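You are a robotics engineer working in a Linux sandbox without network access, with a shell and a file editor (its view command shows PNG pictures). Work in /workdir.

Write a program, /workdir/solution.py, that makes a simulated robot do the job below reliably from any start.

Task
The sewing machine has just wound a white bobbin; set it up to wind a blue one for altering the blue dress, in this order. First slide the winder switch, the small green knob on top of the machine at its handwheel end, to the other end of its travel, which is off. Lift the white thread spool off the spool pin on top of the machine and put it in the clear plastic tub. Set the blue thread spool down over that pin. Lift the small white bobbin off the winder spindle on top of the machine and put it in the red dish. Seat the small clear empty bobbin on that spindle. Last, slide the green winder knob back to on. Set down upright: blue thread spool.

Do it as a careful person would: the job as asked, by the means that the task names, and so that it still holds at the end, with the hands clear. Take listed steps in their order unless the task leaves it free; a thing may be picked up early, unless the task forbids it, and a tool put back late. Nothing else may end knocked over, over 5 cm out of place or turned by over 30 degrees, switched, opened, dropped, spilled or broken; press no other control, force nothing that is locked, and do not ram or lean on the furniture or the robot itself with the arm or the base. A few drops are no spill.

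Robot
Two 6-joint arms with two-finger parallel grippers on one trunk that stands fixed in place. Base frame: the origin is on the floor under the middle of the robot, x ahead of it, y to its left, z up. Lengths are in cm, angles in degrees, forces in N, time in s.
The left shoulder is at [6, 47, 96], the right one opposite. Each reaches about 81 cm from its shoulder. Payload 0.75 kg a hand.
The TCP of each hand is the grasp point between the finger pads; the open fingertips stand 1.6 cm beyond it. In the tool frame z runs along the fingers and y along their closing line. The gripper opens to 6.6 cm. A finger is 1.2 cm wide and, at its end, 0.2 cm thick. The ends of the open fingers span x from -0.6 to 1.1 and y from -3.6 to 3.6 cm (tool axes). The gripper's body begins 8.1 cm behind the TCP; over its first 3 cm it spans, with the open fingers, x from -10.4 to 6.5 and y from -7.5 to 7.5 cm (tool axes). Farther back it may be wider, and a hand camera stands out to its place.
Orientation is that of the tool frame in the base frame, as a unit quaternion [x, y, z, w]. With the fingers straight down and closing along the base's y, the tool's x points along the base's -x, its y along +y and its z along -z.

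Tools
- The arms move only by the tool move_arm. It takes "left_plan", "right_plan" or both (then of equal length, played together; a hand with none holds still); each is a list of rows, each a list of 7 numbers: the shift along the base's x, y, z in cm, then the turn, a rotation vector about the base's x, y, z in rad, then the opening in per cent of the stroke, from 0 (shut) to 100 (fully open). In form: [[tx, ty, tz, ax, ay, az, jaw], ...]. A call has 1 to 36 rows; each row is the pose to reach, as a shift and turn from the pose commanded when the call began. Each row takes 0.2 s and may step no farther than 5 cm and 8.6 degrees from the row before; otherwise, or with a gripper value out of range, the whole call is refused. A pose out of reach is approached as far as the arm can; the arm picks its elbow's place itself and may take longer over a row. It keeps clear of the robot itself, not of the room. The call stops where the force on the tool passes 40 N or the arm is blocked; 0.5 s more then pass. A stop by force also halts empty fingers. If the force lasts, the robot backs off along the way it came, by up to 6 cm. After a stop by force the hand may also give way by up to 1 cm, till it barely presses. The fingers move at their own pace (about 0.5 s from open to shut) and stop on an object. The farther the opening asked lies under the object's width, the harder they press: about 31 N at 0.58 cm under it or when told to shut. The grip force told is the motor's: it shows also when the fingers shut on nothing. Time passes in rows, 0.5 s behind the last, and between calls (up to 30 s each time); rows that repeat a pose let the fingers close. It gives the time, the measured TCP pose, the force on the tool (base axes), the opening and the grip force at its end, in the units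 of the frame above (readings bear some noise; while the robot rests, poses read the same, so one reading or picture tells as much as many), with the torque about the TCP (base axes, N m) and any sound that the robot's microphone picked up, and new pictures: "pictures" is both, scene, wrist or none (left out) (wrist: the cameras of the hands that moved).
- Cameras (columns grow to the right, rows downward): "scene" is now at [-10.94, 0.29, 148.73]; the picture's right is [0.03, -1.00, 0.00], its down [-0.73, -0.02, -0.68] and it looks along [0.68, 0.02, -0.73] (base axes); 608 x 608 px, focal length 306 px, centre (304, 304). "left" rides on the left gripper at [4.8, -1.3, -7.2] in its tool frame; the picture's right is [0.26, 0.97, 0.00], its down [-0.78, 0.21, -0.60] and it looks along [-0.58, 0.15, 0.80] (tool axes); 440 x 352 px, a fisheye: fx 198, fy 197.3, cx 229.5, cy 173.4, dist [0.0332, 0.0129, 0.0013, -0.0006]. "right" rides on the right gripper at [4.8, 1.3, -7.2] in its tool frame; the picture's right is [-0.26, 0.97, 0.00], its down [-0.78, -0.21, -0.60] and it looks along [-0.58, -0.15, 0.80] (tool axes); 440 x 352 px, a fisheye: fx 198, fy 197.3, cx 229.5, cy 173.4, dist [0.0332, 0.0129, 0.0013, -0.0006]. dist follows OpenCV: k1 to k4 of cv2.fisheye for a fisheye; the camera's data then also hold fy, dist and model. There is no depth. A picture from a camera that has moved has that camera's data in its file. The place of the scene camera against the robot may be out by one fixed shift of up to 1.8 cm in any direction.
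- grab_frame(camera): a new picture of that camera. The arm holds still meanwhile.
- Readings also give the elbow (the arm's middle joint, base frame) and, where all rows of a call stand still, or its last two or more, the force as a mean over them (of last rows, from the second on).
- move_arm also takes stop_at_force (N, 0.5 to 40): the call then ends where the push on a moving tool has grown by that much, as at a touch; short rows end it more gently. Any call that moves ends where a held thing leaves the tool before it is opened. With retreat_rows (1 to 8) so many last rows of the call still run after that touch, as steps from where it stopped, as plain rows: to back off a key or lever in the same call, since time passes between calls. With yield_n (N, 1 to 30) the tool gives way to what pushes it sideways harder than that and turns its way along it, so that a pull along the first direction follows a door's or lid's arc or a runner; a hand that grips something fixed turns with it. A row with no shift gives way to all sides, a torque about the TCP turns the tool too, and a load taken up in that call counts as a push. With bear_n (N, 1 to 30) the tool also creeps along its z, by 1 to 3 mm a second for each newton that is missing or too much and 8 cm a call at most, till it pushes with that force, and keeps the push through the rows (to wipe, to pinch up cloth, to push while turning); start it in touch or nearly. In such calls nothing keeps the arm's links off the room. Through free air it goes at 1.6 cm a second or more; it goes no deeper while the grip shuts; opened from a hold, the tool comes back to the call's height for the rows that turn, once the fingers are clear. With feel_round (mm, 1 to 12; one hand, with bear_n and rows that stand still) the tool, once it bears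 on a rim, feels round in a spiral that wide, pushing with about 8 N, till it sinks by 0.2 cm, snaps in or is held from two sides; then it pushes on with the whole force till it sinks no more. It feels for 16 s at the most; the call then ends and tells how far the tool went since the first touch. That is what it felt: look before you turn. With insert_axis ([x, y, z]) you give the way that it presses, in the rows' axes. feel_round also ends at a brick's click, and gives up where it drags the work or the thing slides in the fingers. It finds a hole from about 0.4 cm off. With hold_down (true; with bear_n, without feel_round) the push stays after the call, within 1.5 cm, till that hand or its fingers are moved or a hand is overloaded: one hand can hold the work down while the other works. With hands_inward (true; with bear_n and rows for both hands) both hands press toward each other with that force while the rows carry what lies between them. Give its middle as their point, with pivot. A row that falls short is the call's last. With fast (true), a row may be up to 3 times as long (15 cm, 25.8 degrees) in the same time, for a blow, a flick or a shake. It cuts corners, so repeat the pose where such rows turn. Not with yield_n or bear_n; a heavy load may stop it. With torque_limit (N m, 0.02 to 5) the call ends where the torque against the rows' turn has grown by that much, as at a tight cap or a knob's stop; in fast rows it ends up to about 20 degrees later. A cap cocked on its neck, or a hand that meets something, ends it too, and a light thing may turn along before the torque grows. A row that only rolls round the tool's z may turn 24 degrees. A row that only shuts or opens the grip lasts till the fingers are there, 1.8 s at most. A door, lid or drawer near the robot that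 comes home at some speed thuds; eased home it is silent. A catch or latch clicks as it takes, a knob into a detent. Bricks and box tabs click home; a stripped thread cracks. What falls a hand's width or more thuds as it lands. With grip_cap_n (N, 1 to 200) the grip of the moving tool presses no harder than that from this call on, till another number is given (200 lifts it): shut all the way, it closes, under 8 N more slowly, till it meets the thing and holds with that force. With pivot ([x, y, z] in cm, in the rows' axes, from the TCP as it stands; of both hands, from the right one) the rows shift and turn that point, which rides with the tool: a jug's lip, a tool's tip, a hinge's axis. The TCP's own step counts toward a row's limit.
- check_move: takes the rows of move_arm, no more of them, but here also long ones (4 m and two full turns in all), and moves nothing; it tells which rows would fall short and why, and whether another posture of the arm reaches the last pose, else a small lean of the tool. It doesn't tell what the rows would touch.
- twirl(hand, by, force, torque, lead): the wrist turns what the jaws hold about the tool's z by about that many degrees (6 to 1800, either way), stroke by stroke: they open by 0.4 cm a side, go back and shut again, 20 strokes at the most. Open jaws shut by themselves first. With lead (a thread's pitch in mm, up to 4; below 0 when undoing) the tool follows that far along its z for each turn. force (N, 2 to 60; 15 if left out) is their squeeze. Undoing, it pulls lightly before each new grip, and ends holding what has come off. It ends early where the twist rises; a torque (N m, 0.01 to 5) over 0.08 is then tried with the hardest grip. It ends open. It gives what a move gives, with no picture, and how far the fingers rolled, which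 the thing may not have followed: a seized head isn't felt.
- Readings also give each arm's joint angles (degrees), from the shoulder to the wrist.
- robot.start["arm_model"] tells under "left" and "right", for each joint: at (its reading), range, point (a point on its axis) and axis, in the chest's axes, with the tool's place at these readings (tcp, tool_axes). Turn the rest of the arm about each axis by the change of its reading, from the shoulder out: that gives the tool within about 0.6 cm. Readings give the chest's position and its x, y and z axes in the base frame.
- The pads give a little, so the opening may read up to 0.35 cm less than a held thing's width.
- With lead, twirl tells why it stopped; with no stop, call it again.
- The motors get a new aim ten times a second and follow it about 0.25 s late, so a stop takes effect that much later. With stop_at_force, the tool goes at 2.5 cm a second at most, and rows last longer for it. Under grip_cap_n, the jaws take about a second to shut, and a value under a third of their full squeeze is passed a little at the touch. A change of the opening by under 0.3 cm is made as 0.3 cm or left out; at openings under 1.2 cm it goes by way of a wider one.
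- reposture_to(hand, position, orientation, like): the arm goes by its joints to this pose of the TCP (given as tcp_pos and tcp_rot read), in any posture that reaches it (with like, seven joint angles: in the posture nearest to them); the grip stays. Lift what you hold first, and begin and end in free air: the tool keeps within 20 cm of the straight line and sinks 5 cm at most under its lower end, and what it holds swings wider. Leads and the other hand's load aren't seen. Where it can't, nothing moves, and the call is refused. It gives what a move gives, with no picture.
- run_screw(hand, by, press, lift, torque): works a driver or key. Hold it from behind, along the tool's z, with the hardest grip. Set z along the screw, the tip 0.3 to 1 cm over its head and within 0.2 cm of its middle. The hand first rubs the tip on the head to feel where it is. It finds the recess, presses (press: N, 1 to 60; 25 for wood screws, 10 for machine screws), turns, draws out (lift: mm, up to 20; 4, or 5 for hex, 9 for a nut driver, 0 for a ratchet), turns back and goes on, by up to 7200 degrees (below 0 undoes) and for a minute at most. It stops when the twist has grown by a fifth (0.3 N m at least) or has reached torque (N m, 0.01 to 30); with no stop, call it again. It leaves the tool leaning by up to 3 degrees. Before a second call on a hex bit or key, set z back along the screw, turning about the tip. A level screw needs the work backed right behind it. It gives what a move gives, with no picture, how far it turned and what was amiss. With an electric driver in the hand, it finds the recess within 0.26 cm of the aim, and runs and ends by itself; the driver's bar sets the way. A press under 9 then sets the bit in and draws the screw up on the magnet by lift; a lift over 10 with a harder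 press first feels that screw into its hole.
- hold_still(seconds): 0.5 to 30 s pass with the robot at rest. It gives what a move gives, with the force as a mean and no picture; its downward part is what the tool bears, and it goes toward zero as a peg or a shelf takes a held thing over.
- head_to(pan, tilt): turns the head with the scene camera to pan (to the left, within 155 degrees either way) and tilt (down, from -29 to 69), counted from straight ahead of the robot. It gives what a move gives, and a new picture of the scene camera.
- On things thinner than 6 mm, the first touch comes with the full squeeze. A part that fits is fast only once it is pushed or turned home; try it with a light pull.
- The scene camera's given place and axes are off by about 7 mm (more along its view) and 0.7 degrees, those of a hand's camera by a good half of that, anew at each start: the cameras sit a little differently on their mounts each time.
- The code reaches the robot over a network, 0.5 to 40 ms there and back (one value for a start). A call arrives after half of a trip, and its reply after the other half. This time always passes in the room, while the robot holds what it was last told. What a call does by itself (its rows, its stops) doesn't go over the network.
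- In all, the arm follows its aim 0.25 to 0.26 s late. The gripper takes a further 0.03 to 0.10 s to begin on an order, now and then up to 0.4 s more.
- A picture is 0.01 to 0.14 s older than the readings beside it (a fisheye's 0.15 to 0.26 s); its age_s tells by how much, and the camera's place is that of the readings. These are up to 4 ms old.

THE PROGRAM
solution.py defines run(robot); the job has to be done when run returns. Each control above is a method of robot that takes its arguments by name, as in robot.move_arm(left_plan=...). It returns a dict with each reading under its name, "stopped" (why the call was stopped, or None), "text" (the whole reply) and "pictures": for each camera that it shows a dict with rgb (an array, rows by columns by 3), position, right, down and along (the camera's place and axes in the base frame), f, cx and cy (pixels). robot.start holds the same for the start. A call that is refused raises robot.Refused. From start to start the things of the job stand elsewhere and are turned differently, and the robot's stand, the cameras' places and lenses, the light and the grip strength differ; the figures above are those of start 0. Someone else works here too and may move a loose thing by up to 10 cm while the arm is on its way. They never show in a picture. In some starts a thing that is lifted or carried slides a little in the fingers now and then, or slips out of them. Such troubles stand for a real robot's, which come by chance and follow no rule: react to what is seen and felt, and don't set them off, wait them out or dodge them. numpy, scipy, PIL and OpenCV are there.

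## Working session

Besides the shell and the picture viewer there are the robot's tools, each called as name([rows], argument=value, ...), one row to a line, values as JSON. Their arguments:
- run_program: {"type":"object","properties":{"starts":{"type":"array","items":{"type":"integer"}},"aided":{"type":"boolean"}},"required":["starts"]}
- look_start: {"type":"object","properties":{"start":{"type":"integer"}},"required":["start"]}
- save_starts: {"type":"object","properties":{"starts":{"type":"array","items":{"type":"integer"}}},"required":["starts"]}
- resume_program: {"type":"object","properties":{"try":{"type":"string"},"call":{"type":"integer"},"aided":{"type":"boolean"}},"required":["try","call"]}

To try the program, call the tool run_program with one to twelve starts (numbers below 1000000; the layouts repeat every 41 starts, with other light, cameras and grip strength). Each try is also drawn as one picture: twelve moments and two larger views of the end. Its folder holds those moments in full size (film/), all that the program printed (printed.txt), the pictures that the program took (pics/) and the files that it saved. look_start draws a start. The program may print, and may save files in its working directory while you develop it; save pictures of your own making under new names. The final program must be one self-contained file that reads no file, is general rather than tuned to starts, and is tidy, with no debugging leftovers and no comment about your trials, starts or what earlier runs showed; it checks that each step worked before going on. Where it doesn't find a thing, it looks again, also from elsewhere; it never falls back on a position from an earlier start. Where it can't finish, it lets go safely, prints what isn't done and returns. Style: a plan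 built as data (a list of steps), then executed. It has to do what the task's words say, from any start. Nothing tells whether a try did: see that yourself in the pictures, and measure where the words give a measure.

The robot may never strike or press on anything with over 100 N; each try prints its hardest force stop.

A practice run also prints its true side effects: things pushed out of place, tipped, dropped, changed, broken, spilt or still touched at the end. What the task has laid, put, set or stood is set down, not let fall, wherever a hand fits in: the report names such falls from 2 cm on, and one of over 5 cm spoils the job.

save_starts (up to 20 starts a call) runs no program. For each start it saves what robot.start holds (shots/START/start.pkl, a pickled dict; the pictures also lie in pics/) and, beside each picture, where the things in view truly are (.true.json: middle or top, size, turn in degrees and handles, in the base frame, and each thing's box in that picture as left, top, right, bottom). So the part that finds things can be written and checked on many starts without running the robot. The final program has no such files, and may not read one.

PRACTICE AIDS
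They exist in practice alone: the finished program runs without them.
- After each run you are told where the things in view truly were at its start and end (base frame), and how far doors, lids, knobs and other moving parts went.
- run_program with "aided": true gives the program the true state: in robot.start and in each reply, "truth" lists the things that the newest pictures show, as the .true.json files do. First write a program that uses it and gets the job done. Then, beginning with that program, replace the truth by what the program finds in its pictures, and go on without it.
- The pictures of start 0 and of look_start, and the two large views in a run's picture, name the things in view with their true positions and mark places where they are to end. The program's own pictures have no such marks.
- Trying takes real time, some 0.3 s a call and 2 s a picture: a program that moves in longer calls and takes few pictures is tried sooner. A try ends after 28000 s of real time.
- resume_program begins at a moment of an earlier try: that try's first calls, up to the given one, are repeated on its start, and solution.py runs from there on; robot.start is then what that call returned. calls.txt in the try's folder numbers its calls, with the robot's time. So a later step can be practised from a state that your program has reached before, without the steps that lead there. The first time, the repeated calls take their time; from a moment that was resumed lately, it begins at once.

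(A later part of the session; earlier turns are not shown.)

```bash
cd /workdir/dev/src; cat a_geometry.py b_models.py c_vision.py
```

```text
"""Sets the sewing machine up to wind a blue bobbin.

Things are found by fitting their outlines to the pictures.  All places are kept in the
machine's frame: the origin is on the table under the winder spindle, x points to the
machine's back, y to its needle end and z up.  Lengths are in cm; poses are 4x4 matrices.
"""
from collections import namedtuple
from contextlib import suppress
from copy import copy
from functools import lru_cache, partial
from itertools import product

import cv2
import numpy as np
from numpy.linalg import inv, norm
from scipy.ndimage import gaussian_filter1d
from scipy.spatial import ConvexHull
from scipy.spatial.transform import Rotation

DEG = np.pi / 180
UP = np.array([0.0, 0.0, 1.0])


class Trouble(Exception):
    """A step did not work out; it may be tried again."""


class Dropped(Trouble):
    """A held thing has left the fingers."""


class Lost(Trouble):
    """A thing was sought from all sides in vain."""


# ---------------------------------------------------------------- geometry

def about_y(angle):
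    c, s = np.cos(angle), np.sin(angle)
    return np.array([[c, 0, s], [0, 1, 0], [-s, 0, c]])


def about_z(angle):
    c, s = np.cos(angle), np.sin(angle)
    return np.array([[c, -s, 0], [s, c, 0], [0, 0, 1]])


def pose(place=(0, 0, 0), turn=np.eye(3)):
    out = np.eye(4)
    out[:3, :3], out[:3, 3] = turn, place
    return out


def carried(frame, points):
    return np.asarray(points) @ frame[:3, :3].T + frame[:3, 3]


def rotvec(turn):
    return Rotation.from_matrix(turn[:3, :3]).as_rotvec()


def screw(twist):
    """The pose (or poses) that a twist of turn and shift leads to."""
    twist = np.asarray(twist, float)
    spin, shift = twist[..., :3], twist[..., 3:]
    angle = norm(spin, axis=-1, keepdims=True) + 1e-6
    side = np.cross(spin, shift)
    out = np.zeros(twist.shape[:-1] + (4, 4))
    out[..., :3, :3] = Rotation.from_rotvec(spin).as_matrix()
    out[..., :3, 3] = (shift + side * 2 * (np.sin(angle / 2) / angle) ** 2
                       + np.cross(spin, side) * (angle - np.sin(angle)) / angle ** 3)
    out[..., 3, 3] = 1
    return out


def unscrew(frame):
    spin, place = rotvec(frame), frame[:3, 3]
    side = np.cross(spin, place)
    return np.r_[spin, place - side / 2 + np.cross(spin, side) / (12 - spin @ spin / 5)]


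def doubt(turn, shift, about=(0, 0, 0)):
    """Covariance of a twist from its spreads in degrees and cm, each one number or three."""
    lever = np.eye(6)
    lever[3:, :3] = np.cross(np.eye(3), about)
    return lever @ np.diag(np.r_[np.ones(3) * turn * DEG, np.ones(3) * shift] ** 2 + 1e-10) @ lever.T


def raised(frame, height):
    return pose(UP * height) @ frame


def backed(tool, distance):
    """A tool pose drawn back along the fingers and a little upward."""
    return pose(distance * (0.3 * UP - 0.85 * tool[:3, 2])) @ tool


def pointing(heading, tilt):
    """Tool axes with the fingers tilted from straight down toward a heading (degrees)."""
    return about_z(heading * DEG) @ about_y((180 - tilt) * DEG)


# ---------------------------------------------------------------- shapes

class Part:
    """A convex piece of one colour.  The colour None marks a piece that only hides others."""

    def __init__(self, colour, points):
        self.colour, self.points = colour, np.asarray(points, float)
        hull = ConvexHull(self.points)
        planes = hull.equations
        face, corner = np.nonzero(hull.neighbors > np.arange(len(planes))[:, None])
        other = hull.neighbors[face, corner]
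        sharp = (planes[face, :3] * planes[other, :3]).sum(1) < 1 - 1e-7
        face, corner, other = face[sharp], corner[sharp], other[sharp]
        self.ends = hull.simplices[face, (corner + 1) % 3], hull.simplices[face, (corner + 2) % 3]
        self.sides = planes[face], planes[other]
        self.planes = planes[np.unique(planes.round(5), axis=0, return_index=True)[1]]
        self.middle = self.points.mean(0)
        self.size = norm(self.points - self.middle, axis=1).max()

    def depth(self, eye, rays):
        """How far each ray goes before it meets the piece."""
        out = np.full(len(rays), np.inf)
        away = self.middle - eye
        near = away @ away - (rays @ away) ** 2 < self.size ** 2
        slope = rays[near] @ self.planes[:, :3].T + 1e-12
        reach = -(self.planes @ np.r_[eye, 1]) / slope
        enter = np.where(slope < 0, reach, -np.inf).max(1)
        leave = np.where(slope > 0, reach, np.inf).min(1)
        out[near] = np.where((0 < enter) & (enter < leave), enter, np.inf)
        return out

    def outline(self, eye, spacing):
        """Points of the silhouette, `spacing` rad apart, and their outward normals."""
        rim = (self.sides[0] @ np.r_[eye, 1] > 0) != (self.sides[1] @ np.r_[eye, 1] > 0)
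        if not rim.any():
            return np.zeros((0, 3)), np.zeros((0, 3))
        a, b = (self.points[end[rim]] - eye for end in self.ends)
        normal = np.cross(a, b)
        span = np.arctan2(norm(normal, axis=1), (a * b).sum(1)) + 1e-12
        normal *= (-np.sign(normal @ (self.middle - eye)) / (norm(normal, axis=1) + 1e-12))[:, None]
        run = np.r_[0, np.cumsum(span)]
        count = max(int(run[-1] / spacing), 12)
        at = (np.arange(count) + 0.5) * run[-1] / count
        edge = np.searchsorted(run, at) - 1
        share = ((at - run[edge]) / span[edge])[:, None]
        weight_a = (1 - share) * norm(b[edge], axis=1, keepdims=True)
        weight_b = share * norm(a[edge], axis=1, keepdims=True)
        return eye + (a[edge] * weight_a + b[edge] * weight_b) / (weight_a + weight_b), normal[edge]


def block(x, y, z, rounding=0.02):
    arc = np.linspace(0, np.pi / 2, 5)
    corner = np.array([[np.cos(a) * np.cos(b), np.sin(a) * np.cos(b), np.sin(b)]
                       for a in arc for b in arc[:-1]] + [UP])
    limits = np.array([x, y, z], float)
    half = np.ptp(limits, axis=1) / 2
    rounding = np.minimum(rounding, half - 1e-3)
    signs = np.array(list(product((-1, 1), repeat=3)))
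    return (limits.mean(1) + signs[:, None] * (half - rounding + rounding * corner)).reshape(-1, 3)


def drum(centre, axis, *rings, sides=32):
    """A body of revolution about one of the axes, from rings of (level, radius)."""
    angle = np.arange(sides) * 2 * np.pi / sides
    points = np.vstack([np.c_[np.full(sides, level), radius * np.cos(angle), radius * np.sin(angle)]
                        for level, radius in rings])
    return np.roll(points, axis, axis=1) + centre


def rod(colour, radius, low, high, at=(0, 0)):
    return Part(colour, drum((*at[:2], 0), 2, (low, radius), (high, radius)))


MACHINE_TOP = 28.14
Peg = namedtuple('Peg', 'seat tip')
PIN = Peg(np.array([2.0, 8.5, 28.3]), 33.5)
SPINDLE = Peg(np.array([0.0, 0.0, 28.4]), 30.1)
SWITCH = {'on': np.array([0.0, -2.72, 28.18]), 'off': np.array([-1.4, -2.72, 28.18])}

MACHINE = [
    Part('cream', block((-7.89, 8.79), (-6.04, 36.19), (0, 5.5), 1.12)),
    Part('cream', block((-7.93, 8.57), (-6, 36), (5.3, 7.33))),
    Part('cream', block((-6.21, 7.05), (-6.04, 6.35), (5, 26.93), 1.39)),
    Part('cream', block((-4.97, 5.78), (-5.5, 26.48), (19.13, MACHINE_TOP), 1.71)),
    Part('green', block((-4.44, 5.3), (18.45, 26.62), (14.13, 22), 1.13)),
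    Part('green', block((-4.5, 5.35), (25, 27.28), (13.93, 27.59), 1.42)),
    Part('green', block((-6.24, -6.2), (-4.76, 5.21), (8.9, 25.37), 0.05)),
    Part('green', block((-7.2, -5.12), (7.08, 9.68), (20.38, 21.18), 0.3)),
    Part('green', drum((0.5, 0, 22.8), 1, (-8.41, 3.26), (-8.3, 3.5), (-8.06, 3.61),
                       (-7.81, 3.61), (-7.57, 3.5), (-7.46, 3.26))),
    Part('red', block((-3.92, -1.95), (-7.14, -6.12), (9.59, 10.97), 0.27)),
    *(Part('cream', drum((0, 0.2, z), 0, (-7.23, 2.04), (-6.5, 2.04))) for z in (14.5, 22.1)),
    *(Part(None, drum((0, 0.2, z), 0, (-8.2, 1.8), (-7.2, 1.8))) for z in (14.5, 22.1)),
    rod('red', 1.87, 28.12, 28.25, PIN.seat),
    rod('metal', 0.25, 28.25, 33.42, PIN.seat),
    rod(None, 1.05, MACHINE_TOP, 28.4, SPINDLE.seat),
    rod('metal', 0.25, 28.4, 29.95, SPINDLE.seat),
]
HOUSING = MACHINE[:10]
KNOB = [Part('green', block((-0.8, 0.8), (-0.59, 0.59), (0, 1.35), 0.23))]
TUB = [Part('pale', np.vstack([block((-6.48, 6.48), (-4.48, 4.48), (4.9, 5), (1.1, 1.1, 0.02)),
                               block((-6, 6), (-4, 4), (0, 0.1), (1.1, 1.1, 0.02))]))]
DISH = [Part('red', drum((0, 0, 0), 2, (0, 3.33), (1, 3.74), (2, 3.99), (3, 3.94)) * (1.255, 1, 1))]


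def capped(radius, height, bore):
    """The top face of a spool or bobbin, with its hole."""
    return [rod('lit', radius, height - 0.005, height), rod('dark', bore, height, height + 0.005)]


WHITE_SPOOL = [rod('pale', 1.38, 0, 4.195), *capped(1.45, 4.2, 0.37)]
BLUE_SPOOL = [rod('pale', 1.44, 0, 0.3), rod('blue', 1.397, 0.3, 3.9), rod('pale', 1.44, 3.9, 4.195),
              *capped(1.44, 4.2, 0.37)]
WHITE_BOBBIN = [rod('pale', 1.025, 0, 1.165), *capped(1.025, 1.17, 0.29)]
CLEAR_BOBBIN = [rod('pale', 1.018, 0, 0.07), rod('pale', 0.45, 0.07, 1.07), rod('pale', 1.018, 1.07, 1.138),
                *capped(1.018, 1.143, 0.285)]

FINGER = np.array([(0.71, 0.02, 1.68), (-0.26, 0.02, 1.67), (0.71, 0.25, 1.68), (-0.26, 0.25, 1.67),
                   (1.72, 0.58, -3.7), (1.72, 2.45, -3.4), (-2.73, 0.69, -5.21), (-2.73, 2.5, -5.21),
                   (1.5, 0.75, -5.5), (1.5, 2.5, -5.5)])
KNUCKLE = drum((1.63, 0, -4.9), 1, (0.75, 0.98), (2.67, 0.98), sides=16)
FINGER_ROOT = np.array(list(product((-1.99, 1.77), (0.78, 2.73), (-5.4, -7.5))))


@lru_cache(maxsize=None)
def fingers(width):
    """Both fingers in the tool frame at an opening."""
    return [Part('dark', (points + (0, width / 2, 0)) * (1, side, 1))
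            for side in (-1, 1) for points in (FINGER, KNUCKLE, FINGER_ROOT)]


# ---------------------------------------------------------------- pictures

# How a colour stands out from its neighbours in (brightness, greenness, blueness); the first that applies counts.
CUES = {'blue': (0, 0, 1), 'green': (0, 1, 0), 'red': (0, -0.7, 0), 'dark': (-1, 0, 0),
        'metal': (-1.3, 0, 0), 'cream': (1, 0, 0)}

Outline = namedtuple('Outline', 'points normals cues owners')
Fit = namedtuple('Fit', 'pose cov share count')


def cue(inside, outside):
    """The change to expect across a border; zero stands for any change at all."""
    for colour, mix in CUES.items():
        if colour in (inside, outside):
            return np.array(mix) * (1 if colour == inside else -1)
    return np.array({('lit', 'pale'): (1, 0, 0), ('pale', 'lit'): (-1, 0, 0)}.get((inside, outside), (0, 0, 0)))


def contrast(change, cues):
    return np.where(cues.any(-1), (change * cues).sum(-1), norm(change, axis=-1))


def sample(image, pixels):
    pixels = pixels.astype(np.float32)
    return cv2.remap(image, pixels[..., 0], pixels[..., 1], cv2.INTER_LINEAR, borderMode=cv2.BORDER_REPLICATE)


class View:
    """One picture.  Poses given to it and by it are in the camera's frame."""

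    def __init__(self, picture):
        self.lens = picture
        self.camera = pose(picture['position'], np.c_[picture['right'], picture['down'], picture['along']])
        self.fisheye = picture.get('model') == 'fisheye'
        self.pixel = 1 / picture['f']
        self.rgb = picture['rgb'].astype(np.float32)
        red, green, blue = np.moveaxis(np.log(cv2.GaussianBlur(self.rgb, (0, 0), 0.7) + 12), 2, 0)
        self.tones = np.dstack([red + green / 1.5, (green - red) / 0.22, (blue - red) / 0.4])
        self.blurred = {}
        self.clear = np.zeros(red.shape, np.uint8)
        self.clear[2:-2, 2:-2] = 1
        if self.fisheye:
            rows, columns = np.indices(red.shape)
            self.clear[np.hypot(columns - picture['cx'], rows - picture['cy']) > 222] = 0
            self.clear[318:] = 0

    def project(self, points):
        lens, x, y, z = self.lens, points[..., 0], points[..., 1], points[..., 2]
        if self.fisheye:
            off = np.hypot(x, y) + 1e-9
            angle = np.arctan2(off, z)
            scale = angle * np.polyval(np.r_[lens['dist'][::-1], 1], angle * angle) / off
        else:
            scale = 1 / np.maximum(z, 1e-3)
        return np.stack([lens['cx'] + lens['f'] * scale * x,
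                         lens['cy'] + lens.get('fy', lens['f']) * scale * y], -1)

    def shows(self, pixels):
        index = np.clip(pixels + 0.5, 0, np.array(self.clear.shape[::-1]) - 1).astype(int)
        return self.clear[index[..., 1], index[..., 0]] > 0

    def cover(self, parts, frame, margin):
        """Leaves out the pixels of these parts, and `margin` more around them."""
        mask = np.zeros_like(self.clear)
        for part in parts:
            points, _ = part.outline(inv(frame)[:3, 3], 3 * self.pixel)
            if len(points):
                pixels = np.clip(self.project(carried(frame, points)), -2000, 2000)
                pixels = pixels[np.argsort(np.arctan2(*(pixels - pixels.mean(0)).T))]
                cv2.fillPoly(mask, [pixels.round().astype(np.int32)], 1)
        disc = cv2.getStructuringElement(cv2.MORPH_ELLIPSE, (2 * margin + 1,) * 2)
        self.clear = self.clear & (1 - cv2.dilate(mask, disc))

    def outline(self, parts, frame, backdrop, spacing, others=()):
        """The borders between colours that these parts show; `others` are (parts, frame) that may hide them."""
        eye = inv(frame)[:3, 3]
        drawn = [(*part.outline(eye, spacing * self.pixel * (0.5 if part.size < 2.7 else 1)), index)
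                 for index, part in enumerate(parts) if part.colour]
        points, normals = (np.vstack([piece[k] for piece in drawn]) for k in (0, 1))
        owners = np.concatenate([np.full(len(piece[0]), piece[2]) for piece in drawn])
        sight = (points - eye) / norm(points - eye, axis=1, keepdims=True)

        colours = np.array([part.colour or '' for part in parts] + [''] * sum(len(hiding) for hiding, _ in others))

        def met(offset):
            """The part and the colour seen so many pixels outside each point; '' where something hides it."""
            rays = sight + normals * offset * self.pixel
            rays /= norm(rays, axis=1, keepdims=True)
            depths = [part.depth(eye, rays) for part in parts]
            for hiding, where in others:
                into = inv(where) @ frame
                depths += [part.depth(carried(into, eye), rays @ into[:3, :3].T) for part in hiding]
            first, depth = np.argmin(depths, 0), np.min(depths, 0)
            colour = np.where((colours[first] == '') & (depth > norm(points - eye, axis=1)), 'other', colours[first])
            return first, np.where(np.isinf(depth), backdrop, colour)

        own = colours[owners]
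        inside, beside, beyond = met(-1.2)[1], met(0.1)[1], met(1.5)[1]
        keep = (met(-0.1)[0] == owners) & (inside == own) & (beside == beyond) & (beside != own) & (beside != '')
        keep &= (own != 'lit') | ~np.isin(beside, ('other', 'cream'))
        cues = np.array([cue(a, b) for a, b in zip(own[keep], beside[keep])]).reshape(-1, 3)
        return Outline(points[keep], normals[keep], cues, owners[keep])

    def trace(self, outline, frame):
        """The outline's pixels, and the picture's unit vectors across it."""
        points, normals = carried(frame, outline.points), outline.normals @ frame[:3, :3].T
        pixels = self.project(points)
        along = self.project(points + 1e-3 * np.cross(normals, points)) - pixels
        across = along[:, ::-1] * (-1, 1) / norm(along, axis=1, keepdims=True)
        outward = self.project(points + 1e-2 * normals) - pixels
        return pixels, across * np.sign((across * outward).sum(1))[:, None]

    def slopes(self, outline, frame, pixels, across):
        """How far each point moves across the outline for each part of a twist."""
        moved = [self.project(carried(frame @ screw(1e-4 * unit), outline.points)) for unit in np.eye(6)]
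        return ((np.array(moved) - pixels) * across).sum(2).T / 1e-4

    def marks(self, outline, frames, across, blur):
        """For each pose and point, how well the picture bears the outline out (NaN where it can't be seen)."""
        if blur not in self.blurred:
            self.blurred[blur] = cv2.GaussianBlur(self.tones, (0, 0), 0.5 * blur)
        pixels = self.project(outline.points @ np.swapaxes(frames[:, :3, :3], 1, 2) + frames[:, None, :3, 3])
        inner, outer = pixels - across * blur, pixels + across * blur
        change = sample(self.blurred[blur], inner) - sample(self.blurred[blur], outer)
        seen = self.shows(inner) & self.shows(outer)
        return np.where(seen, np.clip(contrast(change, outline.cues), -0.5, 1), np.nan)

    def edges(self, pixels, across, cues, reach):
        """For each point, the offset of the best edge within reach and its strength (0 for none)."""
        steps = np.arange(-reach - 3, reach + 3.1, 0.5)
        line = pixels[:, None] + across[:, None] * steps[:, None]
        along = (across[:, ::-1] * (-1, 1))[:, None]
        tones, rgb = (sum(sample(image, line + k * along) for k in (-1, 0, 1)) / 3 for image in (self.tones, self.rgb))
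        at = np.arange(6, len(steps) - 6)
        step = contrast(tones[:, at - 3] - tones[:, at + 3], cues[:, None])
        hue = rgb[:, at + 4] - rgb[:, at - 4]
        hue /= norm(hue, axis=2, keepdims=True) + 1e-6
        gradient = gaussian_filter1d(rgb, 1.2, axis=1, order=1)
        before, here, after = ((gradient[:, at + k] * hue).sum(2) for k in (-1, 0, 1))
        seen = self.shows(line)
        peak = (here >= before) & (here > after) & (here > 0) & (step > 0.2) & seen[:, at - 4] & seen[:, at + 4]
        strength = np.where(peak, np.minimum(step, 1), 0)
        best = (strength * np.exp(-(steps[at] / reach) ** 2)).argmax(1)
        pick = np.arange(len(pixels)), best
        nudge = 0.25 * (before - after)[pick] / np.minimum((before - 2 * here + after)[pick], -1e-6)
        return steps[at][best] + np.clip(nudge, -0.3, 0.3), strength[pick]

    def seek(self, outline, frame, cov):
        """The twist, within the doubt `cov`, that lays the outline best on the picture; coarse to fine."""
        pixels, across = self.trace(outline, frame)
        root = np.linalg.cholesky(cov)
        seen = self.shows(pixels)
        if seen.sum() < 5:
            return np.zeros(6)
        spread = np.sqrt(((self.slopes(outline, frame, pixels, across)[seen] @ root) ** 2).sum(1).mean())
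        dice, kept, scale = np.random.default_rng(0), np.zeros((1, 6)), 1.3
        while spread * scale > 1.5:
            count = int(np.clip(150 * spread * scale, 500, 4000))
            tries = np.vstack([kept, kept[np.arange(count) % len(kept)] + scale * dice.normal(size=(count, 6))])
            blur = int(np.clip(spread * scale / 3, 2, 6))
            marks = self.marks(outline, frame @ screw(tries @ root.T), across, blur)
            score = np.nan_to_num(marks, nan=0.15).mean(1) - 0.002 * (tries ** 2).sum(1)
            kept, scale = tries[np.argsort(-score)[:10]], scale * 0.45
        return root @ kept[0]

    def fit(self, parts, guess, cov, backdrop='any', others=()):
        """The pose near `guess` at which the parts' outline lies on the picture's edges."""
        frame = guess @ screw(self.seek(self.outline(parts, guess, backdrop, 6, others), guess, cov))
        stiffness = inv(cov)
        for reach in (5, 3, 2, 2):
            outline = self.outline(parts, frame, backdrop, 3, others)
            pixels, across = self.trace(outline, frame)
            seen = self.shows(pixels - 2 * across) & self.shows(pixels + 2 * across)
            if seen.sum() < 8:
                return Fit(guess, cov, 0.0, 0)
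            slopes = self.slopes(outline, frame, pixels, across)[seen]
            offset, strength = self.edges(pixels[seen], across[seen], outline.cues[seen], reach)
            strayed, twist = unscrew(inv(guess) @ frame), np.zeros(6)
            for width in np.maximum(reach * 0.6 ** np.arange(1, 8), 0.6):
                weight = strength / (1 + ((offset - slopes @ twist) / width) ** 2) ** 2
                known = stiffness + slopes.T @ (slopes * weight[:, None])
                twist = np.linalg.solve(known, slopes.T @ (weight * offset) - stiffness @ strayed)
            frame = guess @ screw(strayed + twist)
        agreed = (np.abs(offset - slopes @ twist) < 1.2) & (strength > 0)
        return Fit(frame, inv(known), agreed.mean(), len(agreed))

    def scan(self, parts, ground, area, yaws, step, blur, backdrop, stance=np.eye(4)):
        """The likeliest poses on the plane z = 0 of `ground`, within an area of (x limits, y limits)."""
        cell = np.arange(-7.5, 8) * step
        shifts = np.array([pose((x, y, 0)) for x, y in product(cell, cell)])
        found = []
        for x, y in product(*(np.arange(low + 8 * step, high + 8 * step, 16 * step) for low, high in area)):
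            if np.ptp(area, axis=1).min() <= 0 or not self.shows(self.project(carried(ground, shifts[::17, :3, 3] + (x, y, 0)))).any():
                continue
            for yaw in yaws:
                spot = pose((x, y, 0), about_z(yaw * DEG)) @ stance
                outline = self.outline(parts, ground @ spot, backdrop, 3 * blur)
                if len(outline.points) < 8:
                    continue
                marks = self.marks(outline, ground @ shifts @ spot, self.trace(outline, ground @ spot)[1], blur)
                marks = np.nan_to_num(marks, nan=0.1)
                weight = np.bincount(outline.owners)[outline.owners] ** -0.5
                score = marks @ weight / weight.sum()
                found.append((score.max(), shifts[score.argmax()] @ spot))
        return [frame for _, frame in sorted(found, key=lambda entry: -entry[0])]
```

```bash
cd /workdir/dev/src; cat d_arm.py e_room.py
```

```text
# ---------------------------------------------------------------- arms

UPPER_ARM, FOREARM, HAND, STROKE = np.array([5.955, 0, 30]), 30.0, 19.974, 6.6
SHOULDERS = {'left': (6, 47, 96), 'right': (6, -47, 96)}
EASY_JOINTS = np.array([(-150, 150), (-85, 68), (25, 170), (-165, 165), (12, 122), (-168, 168)]) * DEG
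EASY_MARGINS = np.array([10, 10, 28, 20, 18, 15]) * DEG
LINK_WEIGHTS = np.array([7.8, 7.8, 8.8])


def chain(joints):
    """From the shoulder: the tool pose, the elbow, the wrist, and gravity's torque on each joint (N m)."""
    waist = about_z(joints[0])
    upper = waist @ about_y(joints[1])
    fore = upper @ about_y(joints[2])
    rolled = fore @ about_z(joints[3])
    tool = rolled @ about_y(joints[4]) @ about_z(joints[5])
    elbow = upper @ UPPER_ARM
    wrist = elbow + FOREARM * fore[:, 2]
    centres = np.array([elbow / 2, (elbow + wrist) / 2, wrist + tool @ (-1.5, 0, 8)])
    axes = np.array([UP, waist[:, 1], waist[:, 1], fore[:, 2], rolled[:, 1], tool[:, 2]])
    shoulder, forearm, hand = (LINK_WEIGHTS[k:] @ (centres[k:] - joint) for k, joint in enumerate((0, elbow, wrist)))
    moments = np.array([shoulder, shoulder, forearm, hand, hand, hand]) / 100
    torques = axes[:, 1] * moments[:, 0] - axes[:, 0] * moments[:, 1]
    return pose(wrist + HAND * tool[:, 2], tool), elbow, wrist, torques


def unchain(tool):
    """The joint angles for a tool pose seen from the shoulder; out of reach, those of the stretched arm."""
    wrist = tool[:3, 3] - HAND * tool[:3, 2]
    upper, crook = norm(UPPER_ARM), np.arctan2(UPPER_ARM[0], UPPER_ARM[2])
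    bend = np.arccos(np.clip((wrist @ wrist - upper ** 2 - FOREARM ** 2) / (2 * upper * FOREARM), -1, 1))
    waist = np.arctan2(wrist[1], wrist[0])
    shoulder = (np.arctan2(norm(wrist[:2]), wrist[2]) - crook
                - np.arctan2(FOREARM * np.sin(bend), upper + FOREARM * np.cos(bend)))
    rest = (about_z(waist) @ about_y(shoulder + bend + crook)).T @ tool[:3, :3]
    return np.array([waist, shoulder, bend + crook, np.arctan2(rest[1, 2], rest[0, 2]),
                     np.arccos(np.clip(rest[2, 2], -1, 1)), np.arctan2(rest[2, 1], -rest[2, 0])])


@lru_cache(maxsize=None)
def hand_points(width):
    """Points on the hand's surface in the tool frame."""
    tips = FINGER[[0, 1, 2, 3, 2, 3]]
    roots = FINGER[[4, 6, 5, 7, 9, 7]]
    finger = np.vstack([tips + (roots - tips) * share for share in np.linspace(0, 1, 7)] + [KNUCKLE[::3]])
    body = [*product((-3.2, 0, 3.2), np.linspace(-7.5, 7.5, 9), (-7.3, -11.5)),
            *product((4.2, 6.5), (-2.4, 0, 2.4), (-6.6, -8.8, -11)),
            *product((-10.6, -8, -5.5), (-2.4, 0, 2.4), (-8.1, -13))]
    return np.vstack([(finger + (0, width / 2, 0)) * (1, side, 1) for side in (-1, 1)] + [body])


def find_path(start, goal, clear):
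    """Stops on a way between two postures that is clear all along, found by growing a tree from each."""
    def open_between(a, b):
        return all(clear(joints) for joints in np.linspace(a, b, 3 + int(np.abs(b - a).max() / (2 * DEG)))[1:])

    def nearest(tree, joints):
        return min(tree, key=lambda branch: norm(branch[-1] - joints))

    if open_between(start, goal):
        return [goal]
    trees, dice = ([[start]], [[goal]]), np.random.default_rng(0)
    for turn in range(500):
        spread = np.array([10, 20, 25, 20, 20, 20]) * DEG
        aim = np.clip(start + (goal - start) * dice.random() + spread * dice.normal(size=6), *EASY_JOINTS.T)
        branch = nearest(trees[turn % 2], aim)
        tip = branch[-1] + (aim - branch[-1]) * min(1, dice.uniform(5, 30) * DEG / norm(aim - branch[-1]))
        if not open_between(branch[-1], tip):
            continue
        trees[turn % 2].append(branch + [tip])
        other = nearest(trees[1 - turn % 2], tip)
        if open_between(tip, other[-1]):
            path = (branch + [tip] + other[::-1])[::-1 if turn % 2 else 1]
            stops = [0]
            while stops[-1] < len(path) - 1:
                onward = range(len(path) - 1, stops[-1] + 1, -1)
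                stops.append(next((k for k in onward if open_between(path[stops[-1]], path[k])), stops[-1] + 1))
            return [path[k] for k in stops[1:]]
    return None


class Lag:
    """Learns how far the joints come to rest from their command, by their load and the way they last moved.

    The state has four gains a joint, then a twist for what is not known of the commanded pose itself.
    """

    def __init__(self):
        gains = [(0, 0, -0.15, 0), (0, 0.1, -0.4, -0.09), (0, 0.2, -0.3, -0.05),
                 (0, -1.7, -0.2, 0), (0, -0.9, -0.2, 0), (0, 0, -0.2, 0)]
        spreads = [(0.05, 0, 0.08, 0), (0.2, 0.04, 0.2, 0.04), (0.2, 0.06, 0.12, 0.03),
                   (0.2, 0.6, 0.08, 0.05), (0.2, 0.4, 0.08, 0.05), (0.2, 0.4, 0.08, 0)]
        self.state = np.r_[np.ravel(gains) * DEG, np.zeros(6)]
        self.cov = np.diag(np.r_[np.ravel(spreads) * DEG, np.zeros(6)] ** 2)
        self.forget(0.2, 0.15)

    def forget(self, turn, shift):
        self.state[24:] = self.cov[24:] = self.cov[:, 24:] = 0
        self.cov[24:, 24:] = doubt(turn, shift)

    @staticmethod
    def terms(joints, ways):
        tool, _, _, torques = chain(joints)
        moves = [chain(joints + 1e-5 * unit)[0] for unit in np.eye(6)]
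        jacobian = np.array([np.r_[rotvec(moved @ inv(tool)), moved[:3, 3] - tool[:3, 3]] for moved in moves]).T / 1e-5
        own = np.c_[np.ones(6), torques, ways, ways * np.abs(torques)]
        return np.c_[(np.eye(6)[:, :, None] * own).reshape(6, 24), np.linalg.pinv(jacobian, 1e-3)]

    def expected(self, joints, ways):
        return self.terms(joints, ways) @ self.state

    def learn(self, joints, ways, lags, travel):
        self.cov[:24, :24] += np.diag(np.tile([1, 0, 0.3, 0], 6)) * DEG ** 2 * (0.0005 + 0.01 * min(norm(travel), 1))
        self.cov[24:, 24:] += doubt(0.01, 0.005)
        terms = self.terms(joints, ways)[ways != 0]
        noise = terms[:, 24:] @ doubt(0.13, 0.045) @ terms[:, 24:].T + np.eye(len(terms)) * (0.06 * DEG) ** 2
        gain = self.cov @ terms.T @ inv(terms @ self.cov @ terms.T + noise)
        self.state = self.state + gain @ (lags[ways != 0] - terms @ self.state)
        self.cov = self.cov - gain @ terms @ self.cov


class Arm:
    """One arm.  It learns from its camera where its hand truly is, and moves that hand in the machine's frame."""

    # The state: joint offsets, joint give per N m, the machine's x, y, z and yaw, and a leftover twist of the tool.
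    OFFSETS, GIVE, STAND, LEFTOVER = slice(0, 6), slice(6, 12), slice(12, 16), slice(16, 22)

    def __init__(self, room, side):
        self.room, self.side = room, side
        self.shoulder = pose(SHOULDERS[side])
        self.state = np.r_[np.zeros(12), room.stand, np.zeros(6)]
        self.cov = np.diag(np.r_[DEG * np.array([0.8, 0.8, 0.8, 3.5, 2, 2, 0, 0.08, 0.12, 0.5, 0.5, 0]),
                                 1.5, 1.5, 0.7, 0.8 * DEG, np.zeros(6)] ** 2)
        self.drift = doubt(0.2, 0.08)
        self.cov[self.LEFTOVER, self.LEFTOVER] = self.drift
        self.lag = Lag()
        self.load = self.mount = self.view = None
        self.read(room.robot.start)
        self.command, self.opening, self.home = self.reading, STROKE, self.joints
        self.last_look, self.awake = self.joints, False

    # -- where the hand is

    def read(self, reply):
        self.reading = pose(reply[self.side + '_tcp_pos'], Rotation.from_quat(reply[self.side + '_tcp_rot']).as_matrix())
        self.joints = unchain(inv(self.shoulder) @ self.reading)
        self.width = reply[self.side + '_width']

    def base(self, state):
        """The shoulder's pose in the machine's frame."""
        return inv(pose(state[self.STAND][:3], about_z(state[self.STAND][3]))) @ self.shoulder

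    def tool_at(self, joints, state):
        true_joints = joints + state[self.OFFSETS] + state[self.GIVE] * chain(joints)[3]
        return self.base(state) @ chain(true_joints)[0] @ screw(state[self.LEFTOVER])

    @property
    def tool(self):
        return self.tool_at(self.joints, self.state)

    def joints_for(self, tool):
        joints = unchain(inv(self.base(self.state)) @ tool @ screw(-self.state[self.LEFTOVER]))
        joints -= self.state[self.OFFSETS]
        return joints - self.state[self.GIVE] * chain(joints)[3]

    def ground(self, state):
        """The machine's pose in the camera's frame."""
        return inv(self.tool_at(self.joints, state) @ self.mount)

    def look(self):
        """Takes a picture, and brings the hand's place and that of its load up to date."""
        picture = self.room.robot.grab_frame(camera=self.side)['pictures'][self.side]
        view = self.view = View(picture)
        if not self.awake:
            self.find_mount(view)
        view.cover(fingers(round(self.width, 1)), inv(self.mount), 4)
        if self.load:
            self.find_load(view)
            view.cover(self.load.parts, inv(self.mount) @ self.load.pose, 2)
        return self.find_self(view)

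    def find_mount(self, view):
        fit = view.fit(fingers(round(self.width, 2)), inv(view.camera) @ self.reading, doubt(0.4, 0.4))
        if fit.share < 0.6:
            raise Trouble(f'the {self.side} camera does not show its fingers clearly')
        self.mount = inv(fit.pose)

    def find_load(self, view):
        thing, guess = self.load, inv(self.mount) @ self.load.pose
        grip = carried(inv(thing.pose), thing.kind.pad)
        fits = []
        for turn, shift in ((3, 0.15), (10, 0.5), (25, 0.9)):
            fits.append(view.fit(thing.parts, guess, doubt((1, turn, 0), (shift, 0.05, shift), grip)))
            if fits[-1].share > 0.75:
                break
        fit = max(fits, key=lambda fit: fit.share - 0.08 * norm(unscrew(inv(guess) @ fit.pose)))
        if fit.share > 0.45:
            thing.pose = self.mount @ fit.pose

    def find_self(self, view):
        kept = np.exp(-norm(self.joints - self.last_look) / 0.8)
        self.last_look = self.joints
        fade = np.ones(len(self.state))
        fade[self.LEFTOVER] = kept
        self.state, self.cov = self.state * fade, self.cov * np.outer(fade, fade)
        self.cov[self.LEFTOVER, self.LEFTOVER] += self.drift * (1.05 - kept ** 2)
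        guess = self.ground(self.state)
        slopes = np.array([unscrew(inv(guess) @ self.ground(self.state + 1e-4 * unit)) / 1e-4
                           for unit in np.eye(len(self.state))]).T
        others = [(thing.parts, guess @ thing.pose) for thing in self.room.placed() if thing.on_machine]
        cov = self.cov.copy()
        for needed in (0.5, 0.6):
            prior = slopes @ cov @ slopes.T
            fit = view.fit(self.room.landmarks(), guess, prior, others=others)
            if fit.count < 40:
                return False
            if fit.share > needed:
                break
            cov[self.LEFTOVER, self.LEFTOVER] += 20 * self.drift
        else:
            return False
        gain = cov @ slopes.T @ inv(prior)
        for _ in range(3):
            self.state = self.state + gain @ unscrew(inv(self.ground(self.state)) @ fit.pose)
        self.cov = cov + gain @ (fit.cov - prior) @ gain.T
        return True

    # -- what it can do

    def gaps(self, joints, width, boxes):
        """The gap between the arm, with its load, and each of the boxes."""
        tool, elbow, wrist, _ = chain(joints + self.state[self.OFFSETS])
        points = hand_points(round(width, 1))
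        low = points[:, 2] > -0.7
        if self.load:
            held = carried(self.load.pose, self.load.hull)
            points, low = np.vstack([points, held]), np.r_[low, np.ones(len(held), bool)]
        links = np.vstack([np.linspace(elbow, wrist, 7), np.linspace(wrist, carried(tool, (0, 0, -13)), 3)])
        gaps = boxes.gaps(carried(self.base(self.state), np.vstack([carried(tool, points), links])))
        gaps[-len(links):] -= 4
        gaps[np.ix_(np.nonzero(low)[0], boxes.bearing)] += 1.5
        return gaps.min(0)

    def ease(self, tools, width, boxes):
        """How well the arm can take all these poses: 1 is with ease, below 0 not at all."""
        postures = np.array([self.joints_for(tool) for tool in tools])
        ease = (np.minimum(postures - EASY_JOINTS[:, 0], EASY_JOINTS[:, 1] - postures) / EASY_MARGINS).min()
        if ease < 0 or np.abs(np.diff(postures, axis=0)).max(initial=0) > 60 * DEG:
            return min(ease, -0.01)
        return min(ease, 1, *((self.gaps(joints, width, boxes).min() - 0.3) / 1.2 for joints in postures))

    def route(self, goal):
        """Postures that lead to the goal.  The farther the hand is from both ends, the wider it keeps of things."""
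        width, boxes = max(self.width, self.opening), self.room.boxes()
        ends = [(chain(joints)[0][:3, 3], self.gaps(joints, width, boxes)) for joints in (self.joints, goal)]

        def clear(joints, care):
            place = chain(joints)[0][:3, 3]
            wanted = [gaps - 0.3 + 0.25 * care * norm(place - end) for end, gaps in ends]
            return (self.gaps(joints, width, boxes) > np.min([care * boxes.margins, *wanted], 0)).all()

        for care in (1, 0.6, 0.3):
            stops = find_path(self.joints, goal, partial(clear, care=care))
            if stops:
                return stops
        raise Trouble(f'the {self.side} arm finds no clear way')

    # -- moving

    def send(self, commands, **options):
        """Plays commanded poses as rows."""
        for first in range(0, len(commands), 36):
            batch = commands[first:first + 36]
            rows = [[*map(float, command[:3, 3] - self.command[:3, 3]),
                     *map(float, rotvec(command @ inv(self.command))), 100 * self.opening / STROKE] for command in batch]
            reply = self.room.robot.move_arm(**{self.side + '_plan': rows}, pictures='none', **options)
            self.read(reply)
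            self.command = batch[-1]
            if reply['stopped']:
                self.command = self.reading
                self.lag.forget(1, 1)
            if self.load and self.width < 2 * self.load.kind.radius - 0.7:
                thing, self.load = self.load, None
                thing.pose = self.tool @ thing.pose
                thing.lose()
                raise Dropped(f'the {thing.name} left the fingers')
            if reply['stopped']:
                raise Trouble(f"the {self.side} arm stopped: {reply['stopped']}")

    def follow(self, track, free=True):
        """Leads the joints along a track with their lag made up for, then leaves them held by friction alone."""
        start = anchor = self.joints
        ways, aims = np.zeros(6), []
        for joints in track:
            turned = np.abs(joints - anchor) > 0.04 * DEG
            ways, anchor = np.where(turned, np.sign(joints - anchor), ways), np.where(turned, joints, anchor)
            aims.append(joints - self.lag.expected(joints, ways))
        commands = [self.command]
        for aim in aims + [aims[-1]] + [track[-1] - self.lag.expected(track[-1], np.zeros(6))] * 2:
            last, command = commands[-1], self.shoulder @ chain(aim)[0]
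            step = unscrew(inv(last) @ command)
            count = int(max(norm(step[3:]) / 4.5, norm(step[:3]) / (8 * DEG))) + 1
            commands += [last @ screw(step * k / count) for k in range(1, count)] + [command]
        self.send(commands[1:])
        if free:
            self.lag.learn(self.joints, ways, self.joints - aims[-1], track[-1] - start)

    @staticmethod
    def pacing(rows):
        """Shares of a move, row by row, that start and end softly."""
        share = np.linspace(0, 1, max(int(np.ceil(1.5 * rows)), 2) + 1)[1:]
        return share ** 2 * (3 - 2 * share)

    def travel(self, goal):
        """Goes to a posture by a clear way."""
        track, start = [], self.joints
        for stop in self.route(goal):
            length = norm(chain(stop)[0][:3, 3] - chain(start)[0][:3, 3])
            rows = max(length / 3.5, np.abs(stop - start).max() / (7 * DEG))
            track += [start + (stop - start) * share for share in self.pacing(rows + 1)]
            start = stop
        self.follow(track)

    def slide(self, target, pace=1.2, free=True):
        """Moves the tool straight to a pose, at `pace` cm a row."""
        start = self.tool
        shift, spin = target[:3, 3] - start[:3, 3], rotvec(target @ inv(start))
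        self.follow([self.joints_for(pose(start[:3, 3] + shift * share,
                                          Rotation.from_rotvec(spin * share).as_matrix() @ start[:3, :3]))
                     for share in self.pacing(max(norm(shift) / pace, norm(spin) / (4 * DEG)))], free)

    def settle(self, target, across=0.06, upward=0.1):
        """Moves to a pose, and corrects until the tool is within these distances of it."""
        for _ in range(5):
            miss = self.tool[:3, 3] - target[:3, 3]
            if norm(miss[:2]) < across and abs(miss[2]) < upward and norm(rotvec(target @ inv(self.tool))) < DEG:
                break
            self.slide(target)

    def grip(self, opening, rows=4, **options):
        self.opening = float(np.clip(opening, 0, STROKE))
        self.send([self.command] * rows, **options)


# ---------------------------------------------------------------- the room

# `pad` is the point between the fingers (tool frame) that goes to the thing's axis at `grip` above its foot.
# `tilts` are the angles between the fingers and that axis; beyond `steepest` the camera can't tell how it is held.
Kind = namedtuple('Kind', 'radius height pad grip opening tilts steepest peg')
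SPOOL = Kind(1.43, 4.2, np.array([0.25, 0, 0.9]), 3.0, 4.4, range(30, 71, 5), 60, PIN)
BOBBIN = Kind(1.025, 1.15, np.array([0.5, 0, 1.55]), 0.35, 3.6, range(20, 66, 5), 35, SPINDLE)
KNOB_KIND = Kind(0.8, 1.35, np.array([0.4, 0, 1.4]), 0.55, 3.4, range(15, 56, 5), 55, None)

# A level place where things may be: its height, its x and y limits, and how it looks behind them.
Surface = namedtuple('Surface', 'level area backdrop')
TABLE = Surface(0.0, ((-18, 18), (-46, 92)), 'dark')
BED = Surface(7.33, ((-8, 8), (7, 36)), 'cream')
TOP = Surface(MACHINE_TOP, ((-4.5, 5.5), (-5, 27)), 'cream')

TABLE_HEIGHT = 76.0
RIGHT_OF_MACHINE, LEFT_OF_MACHINE = np.array([-3.0, -19, 0]), np.array([-6.0, 62, 0])


class Thing:
    """A loose thing.  Its pose is that of its foot: in the tool frame while held, and None while not known.

    `hint` is where a search for it begins.  A vessel has no kind, but the height of its `floor`.
    """

    def __init__(self, name, parts, kind=None, peg=None, hint=None, floor=None):
        self.name, self.parts, self.kind, self.peg, self.hint, self.floor = name, parts, kind, peg, hint, floor
        self.pose = pose(peg.seat) if peg else None
        self.hull = np.vstack([part.points[::4] for part in parts])

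    @property
    def upright(self):
        return self.pose[2, 2] > 0.7

    @property
    def on_machine(self):
        return self.pose[2, 3] > BED.level - 2

    def lose(self):
        self.hint, self.pose, self.peg = self.pose[:3, 3], None, None

    def shape(self, upright, peg=None):
        """The parts to look for when it stands, lies or sits on a peg."""
        if upright and not peg:
            return self.parts
        *body, top, hole = self.parts
        if peg:
            return [*body, top, rod('metal', 0.26, top.middle[2], peg.tip - peg.seat[2] - 0.12)]
        return [*body, hole, Part('dark', hole.points - hole.middle - 0.003 * UP)]

    def holds(self, place):
        """Whether a place is well inside this vessel."""
        x, y, z = carried(inv(self.pose), place)
        rim = self.hull[:, 2].max()
        return z < rim + 1.5 and (self.parts[0].planes @ (x, y, rim - 1, 1)).max() < -0.9


class Boxes:
    """Obstacles, each as (pose, low corner, high corner, whether things are stood on it, margin in passing)."""

    def __init__(self, entries):
        frames, lows, highs, bearing, self.margins = (np.array(column) for column in zip(*entries))
        self.into, self.middles, self.halves = inv(frames), (lows + highs) / 2, (highs - lows) / 2
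        self.bearing = np.nonzero(bearing)[0]

    def gaps(self, points):
        local = points @ np.swapaxes(self.into[:, :3, :3], 1, 2) + (self.into[:, :3, 3] - self.middles)[:, None]
        out = np.abs(local) - self.halves[:, None]
        return (norm(np.maximum(out, 0), axis=2) + np.minimum(out.max(2), 0)).T


class Room:
    """What is known of the machine, the things and the arms."""

    def __init__(self, robot):
        self.robot, self.arms = robot, {}
        self.stand = self.machine_in_scene = self.switch = None
        self.things = {thing.name: thing for thing in (
            Thing('tub', TUB, hint=LEFT_OF_MACHINE, floor=0.4),
            Thing('dish', DISH, hint=RIGHT_OF_MACHINE, floor=2.35),
            Thing('white spool', WHITE_SPOOL, SPOOL, PIN),
            Thing('blue spool', BLUE_SPOOL, SPOOL, hint=RIGHT_OF_MACHINE),
            Thing('white bobbin', WHITE_BOBBIN, BOBBIN, SPINDLE),
            Thing('clear bobbin', CLEAR_BOBBIN, BOBBIN, hint=RIGHT_OF_MACHINE))}

    def holder(self, thing):
        return next((arm for arm in self.arms.values() if arm.load is thing), None)

    def placed(self):
        """The things whose place is known and that no hand holds."""
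        return [thing for thing in self.things.values() if thing.pose is not None and not self.holder(thing)]

    def surfaces(self):
        floors = [Surface(vessel.floor, np.add.outer(vessel.pose[:2, 3], (-6, 6)), vessel.parts[0].colour)
                  for vessel in self.placed() if vessel.floor]
        return [*floors, TABLE, BED, TOP]

    def surface_under(self, place):
        vessel = next((thing for thing in self.placed() if thing.floor and thing.holds(place)), None)
        if vessel:
            return Surface(vessel.floor, None, vessel.parts[0].colour)
        for surface in (TOP, BED):
            low, high = np.transpose(surface.area)
            if place[2] > surface.level - 1 and ((low < place[:2]) & (place[:2] < high)).all():
                return surface
        return TABLE

    def landmarks(self):
        if self.switch:
            return MACHINE + [Part('green', KNOB[0].points + SWITCH[self.switch])]
        return MACHINE + [Part(None, np.vstack([KNOB[0].points + end for end in SWITCH.values()]))]

    def boxes(self, things=(), spots=()):
        """The obstacles, without these things and without what stands on the machine at these spots."""
        here, base = np.eye(4), inv(pose(self.stand[:3], about_z(self.stand[3])))
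        table, wall = ((-18, -47, -5), (60, 130, 0)), ((-100, -70, -80), (100, -49, 100))
        trunk = (-40, -57, 0), (14, 57, 91.5)
        entries = [(here, *table, True, 8), (here, *wall, False, 3.5), (base, *trunk, False, 3.5)]
        for part in self.landmarks():
            low, high = part.points.min(0), part.points.max(0)
            if low[2] < 28 or all(norm(part.middle[:2] - spot[:2]) > 0.8 for spot in spots):
                bearing = any(abs(high[2] - surface.level) < 0.6 for surface in (TOP, BED))
                entries.append((here, low, high, bearing, 3.5))
        for thing in self.placed():
            low, high = thing.hull.min(0), thing.hull.max(0)
            if thing.name == 'tub':
                for axis, side in product((0, 1), (-1, 1)):
                    wall = np.array([low, high])
                    wall[:, axis] = np.sort(side * (high[axis] - np.array([0, 0.3])))
                    entries.append((thing.pose, *wall, False, 3.5))
            elif thing not in things:
                entries.append((thing.pose, low, high - UP * (0.5 if thing.floor else 0), bool(thing.floor), 3.5))
        return Boxes(entries)
```

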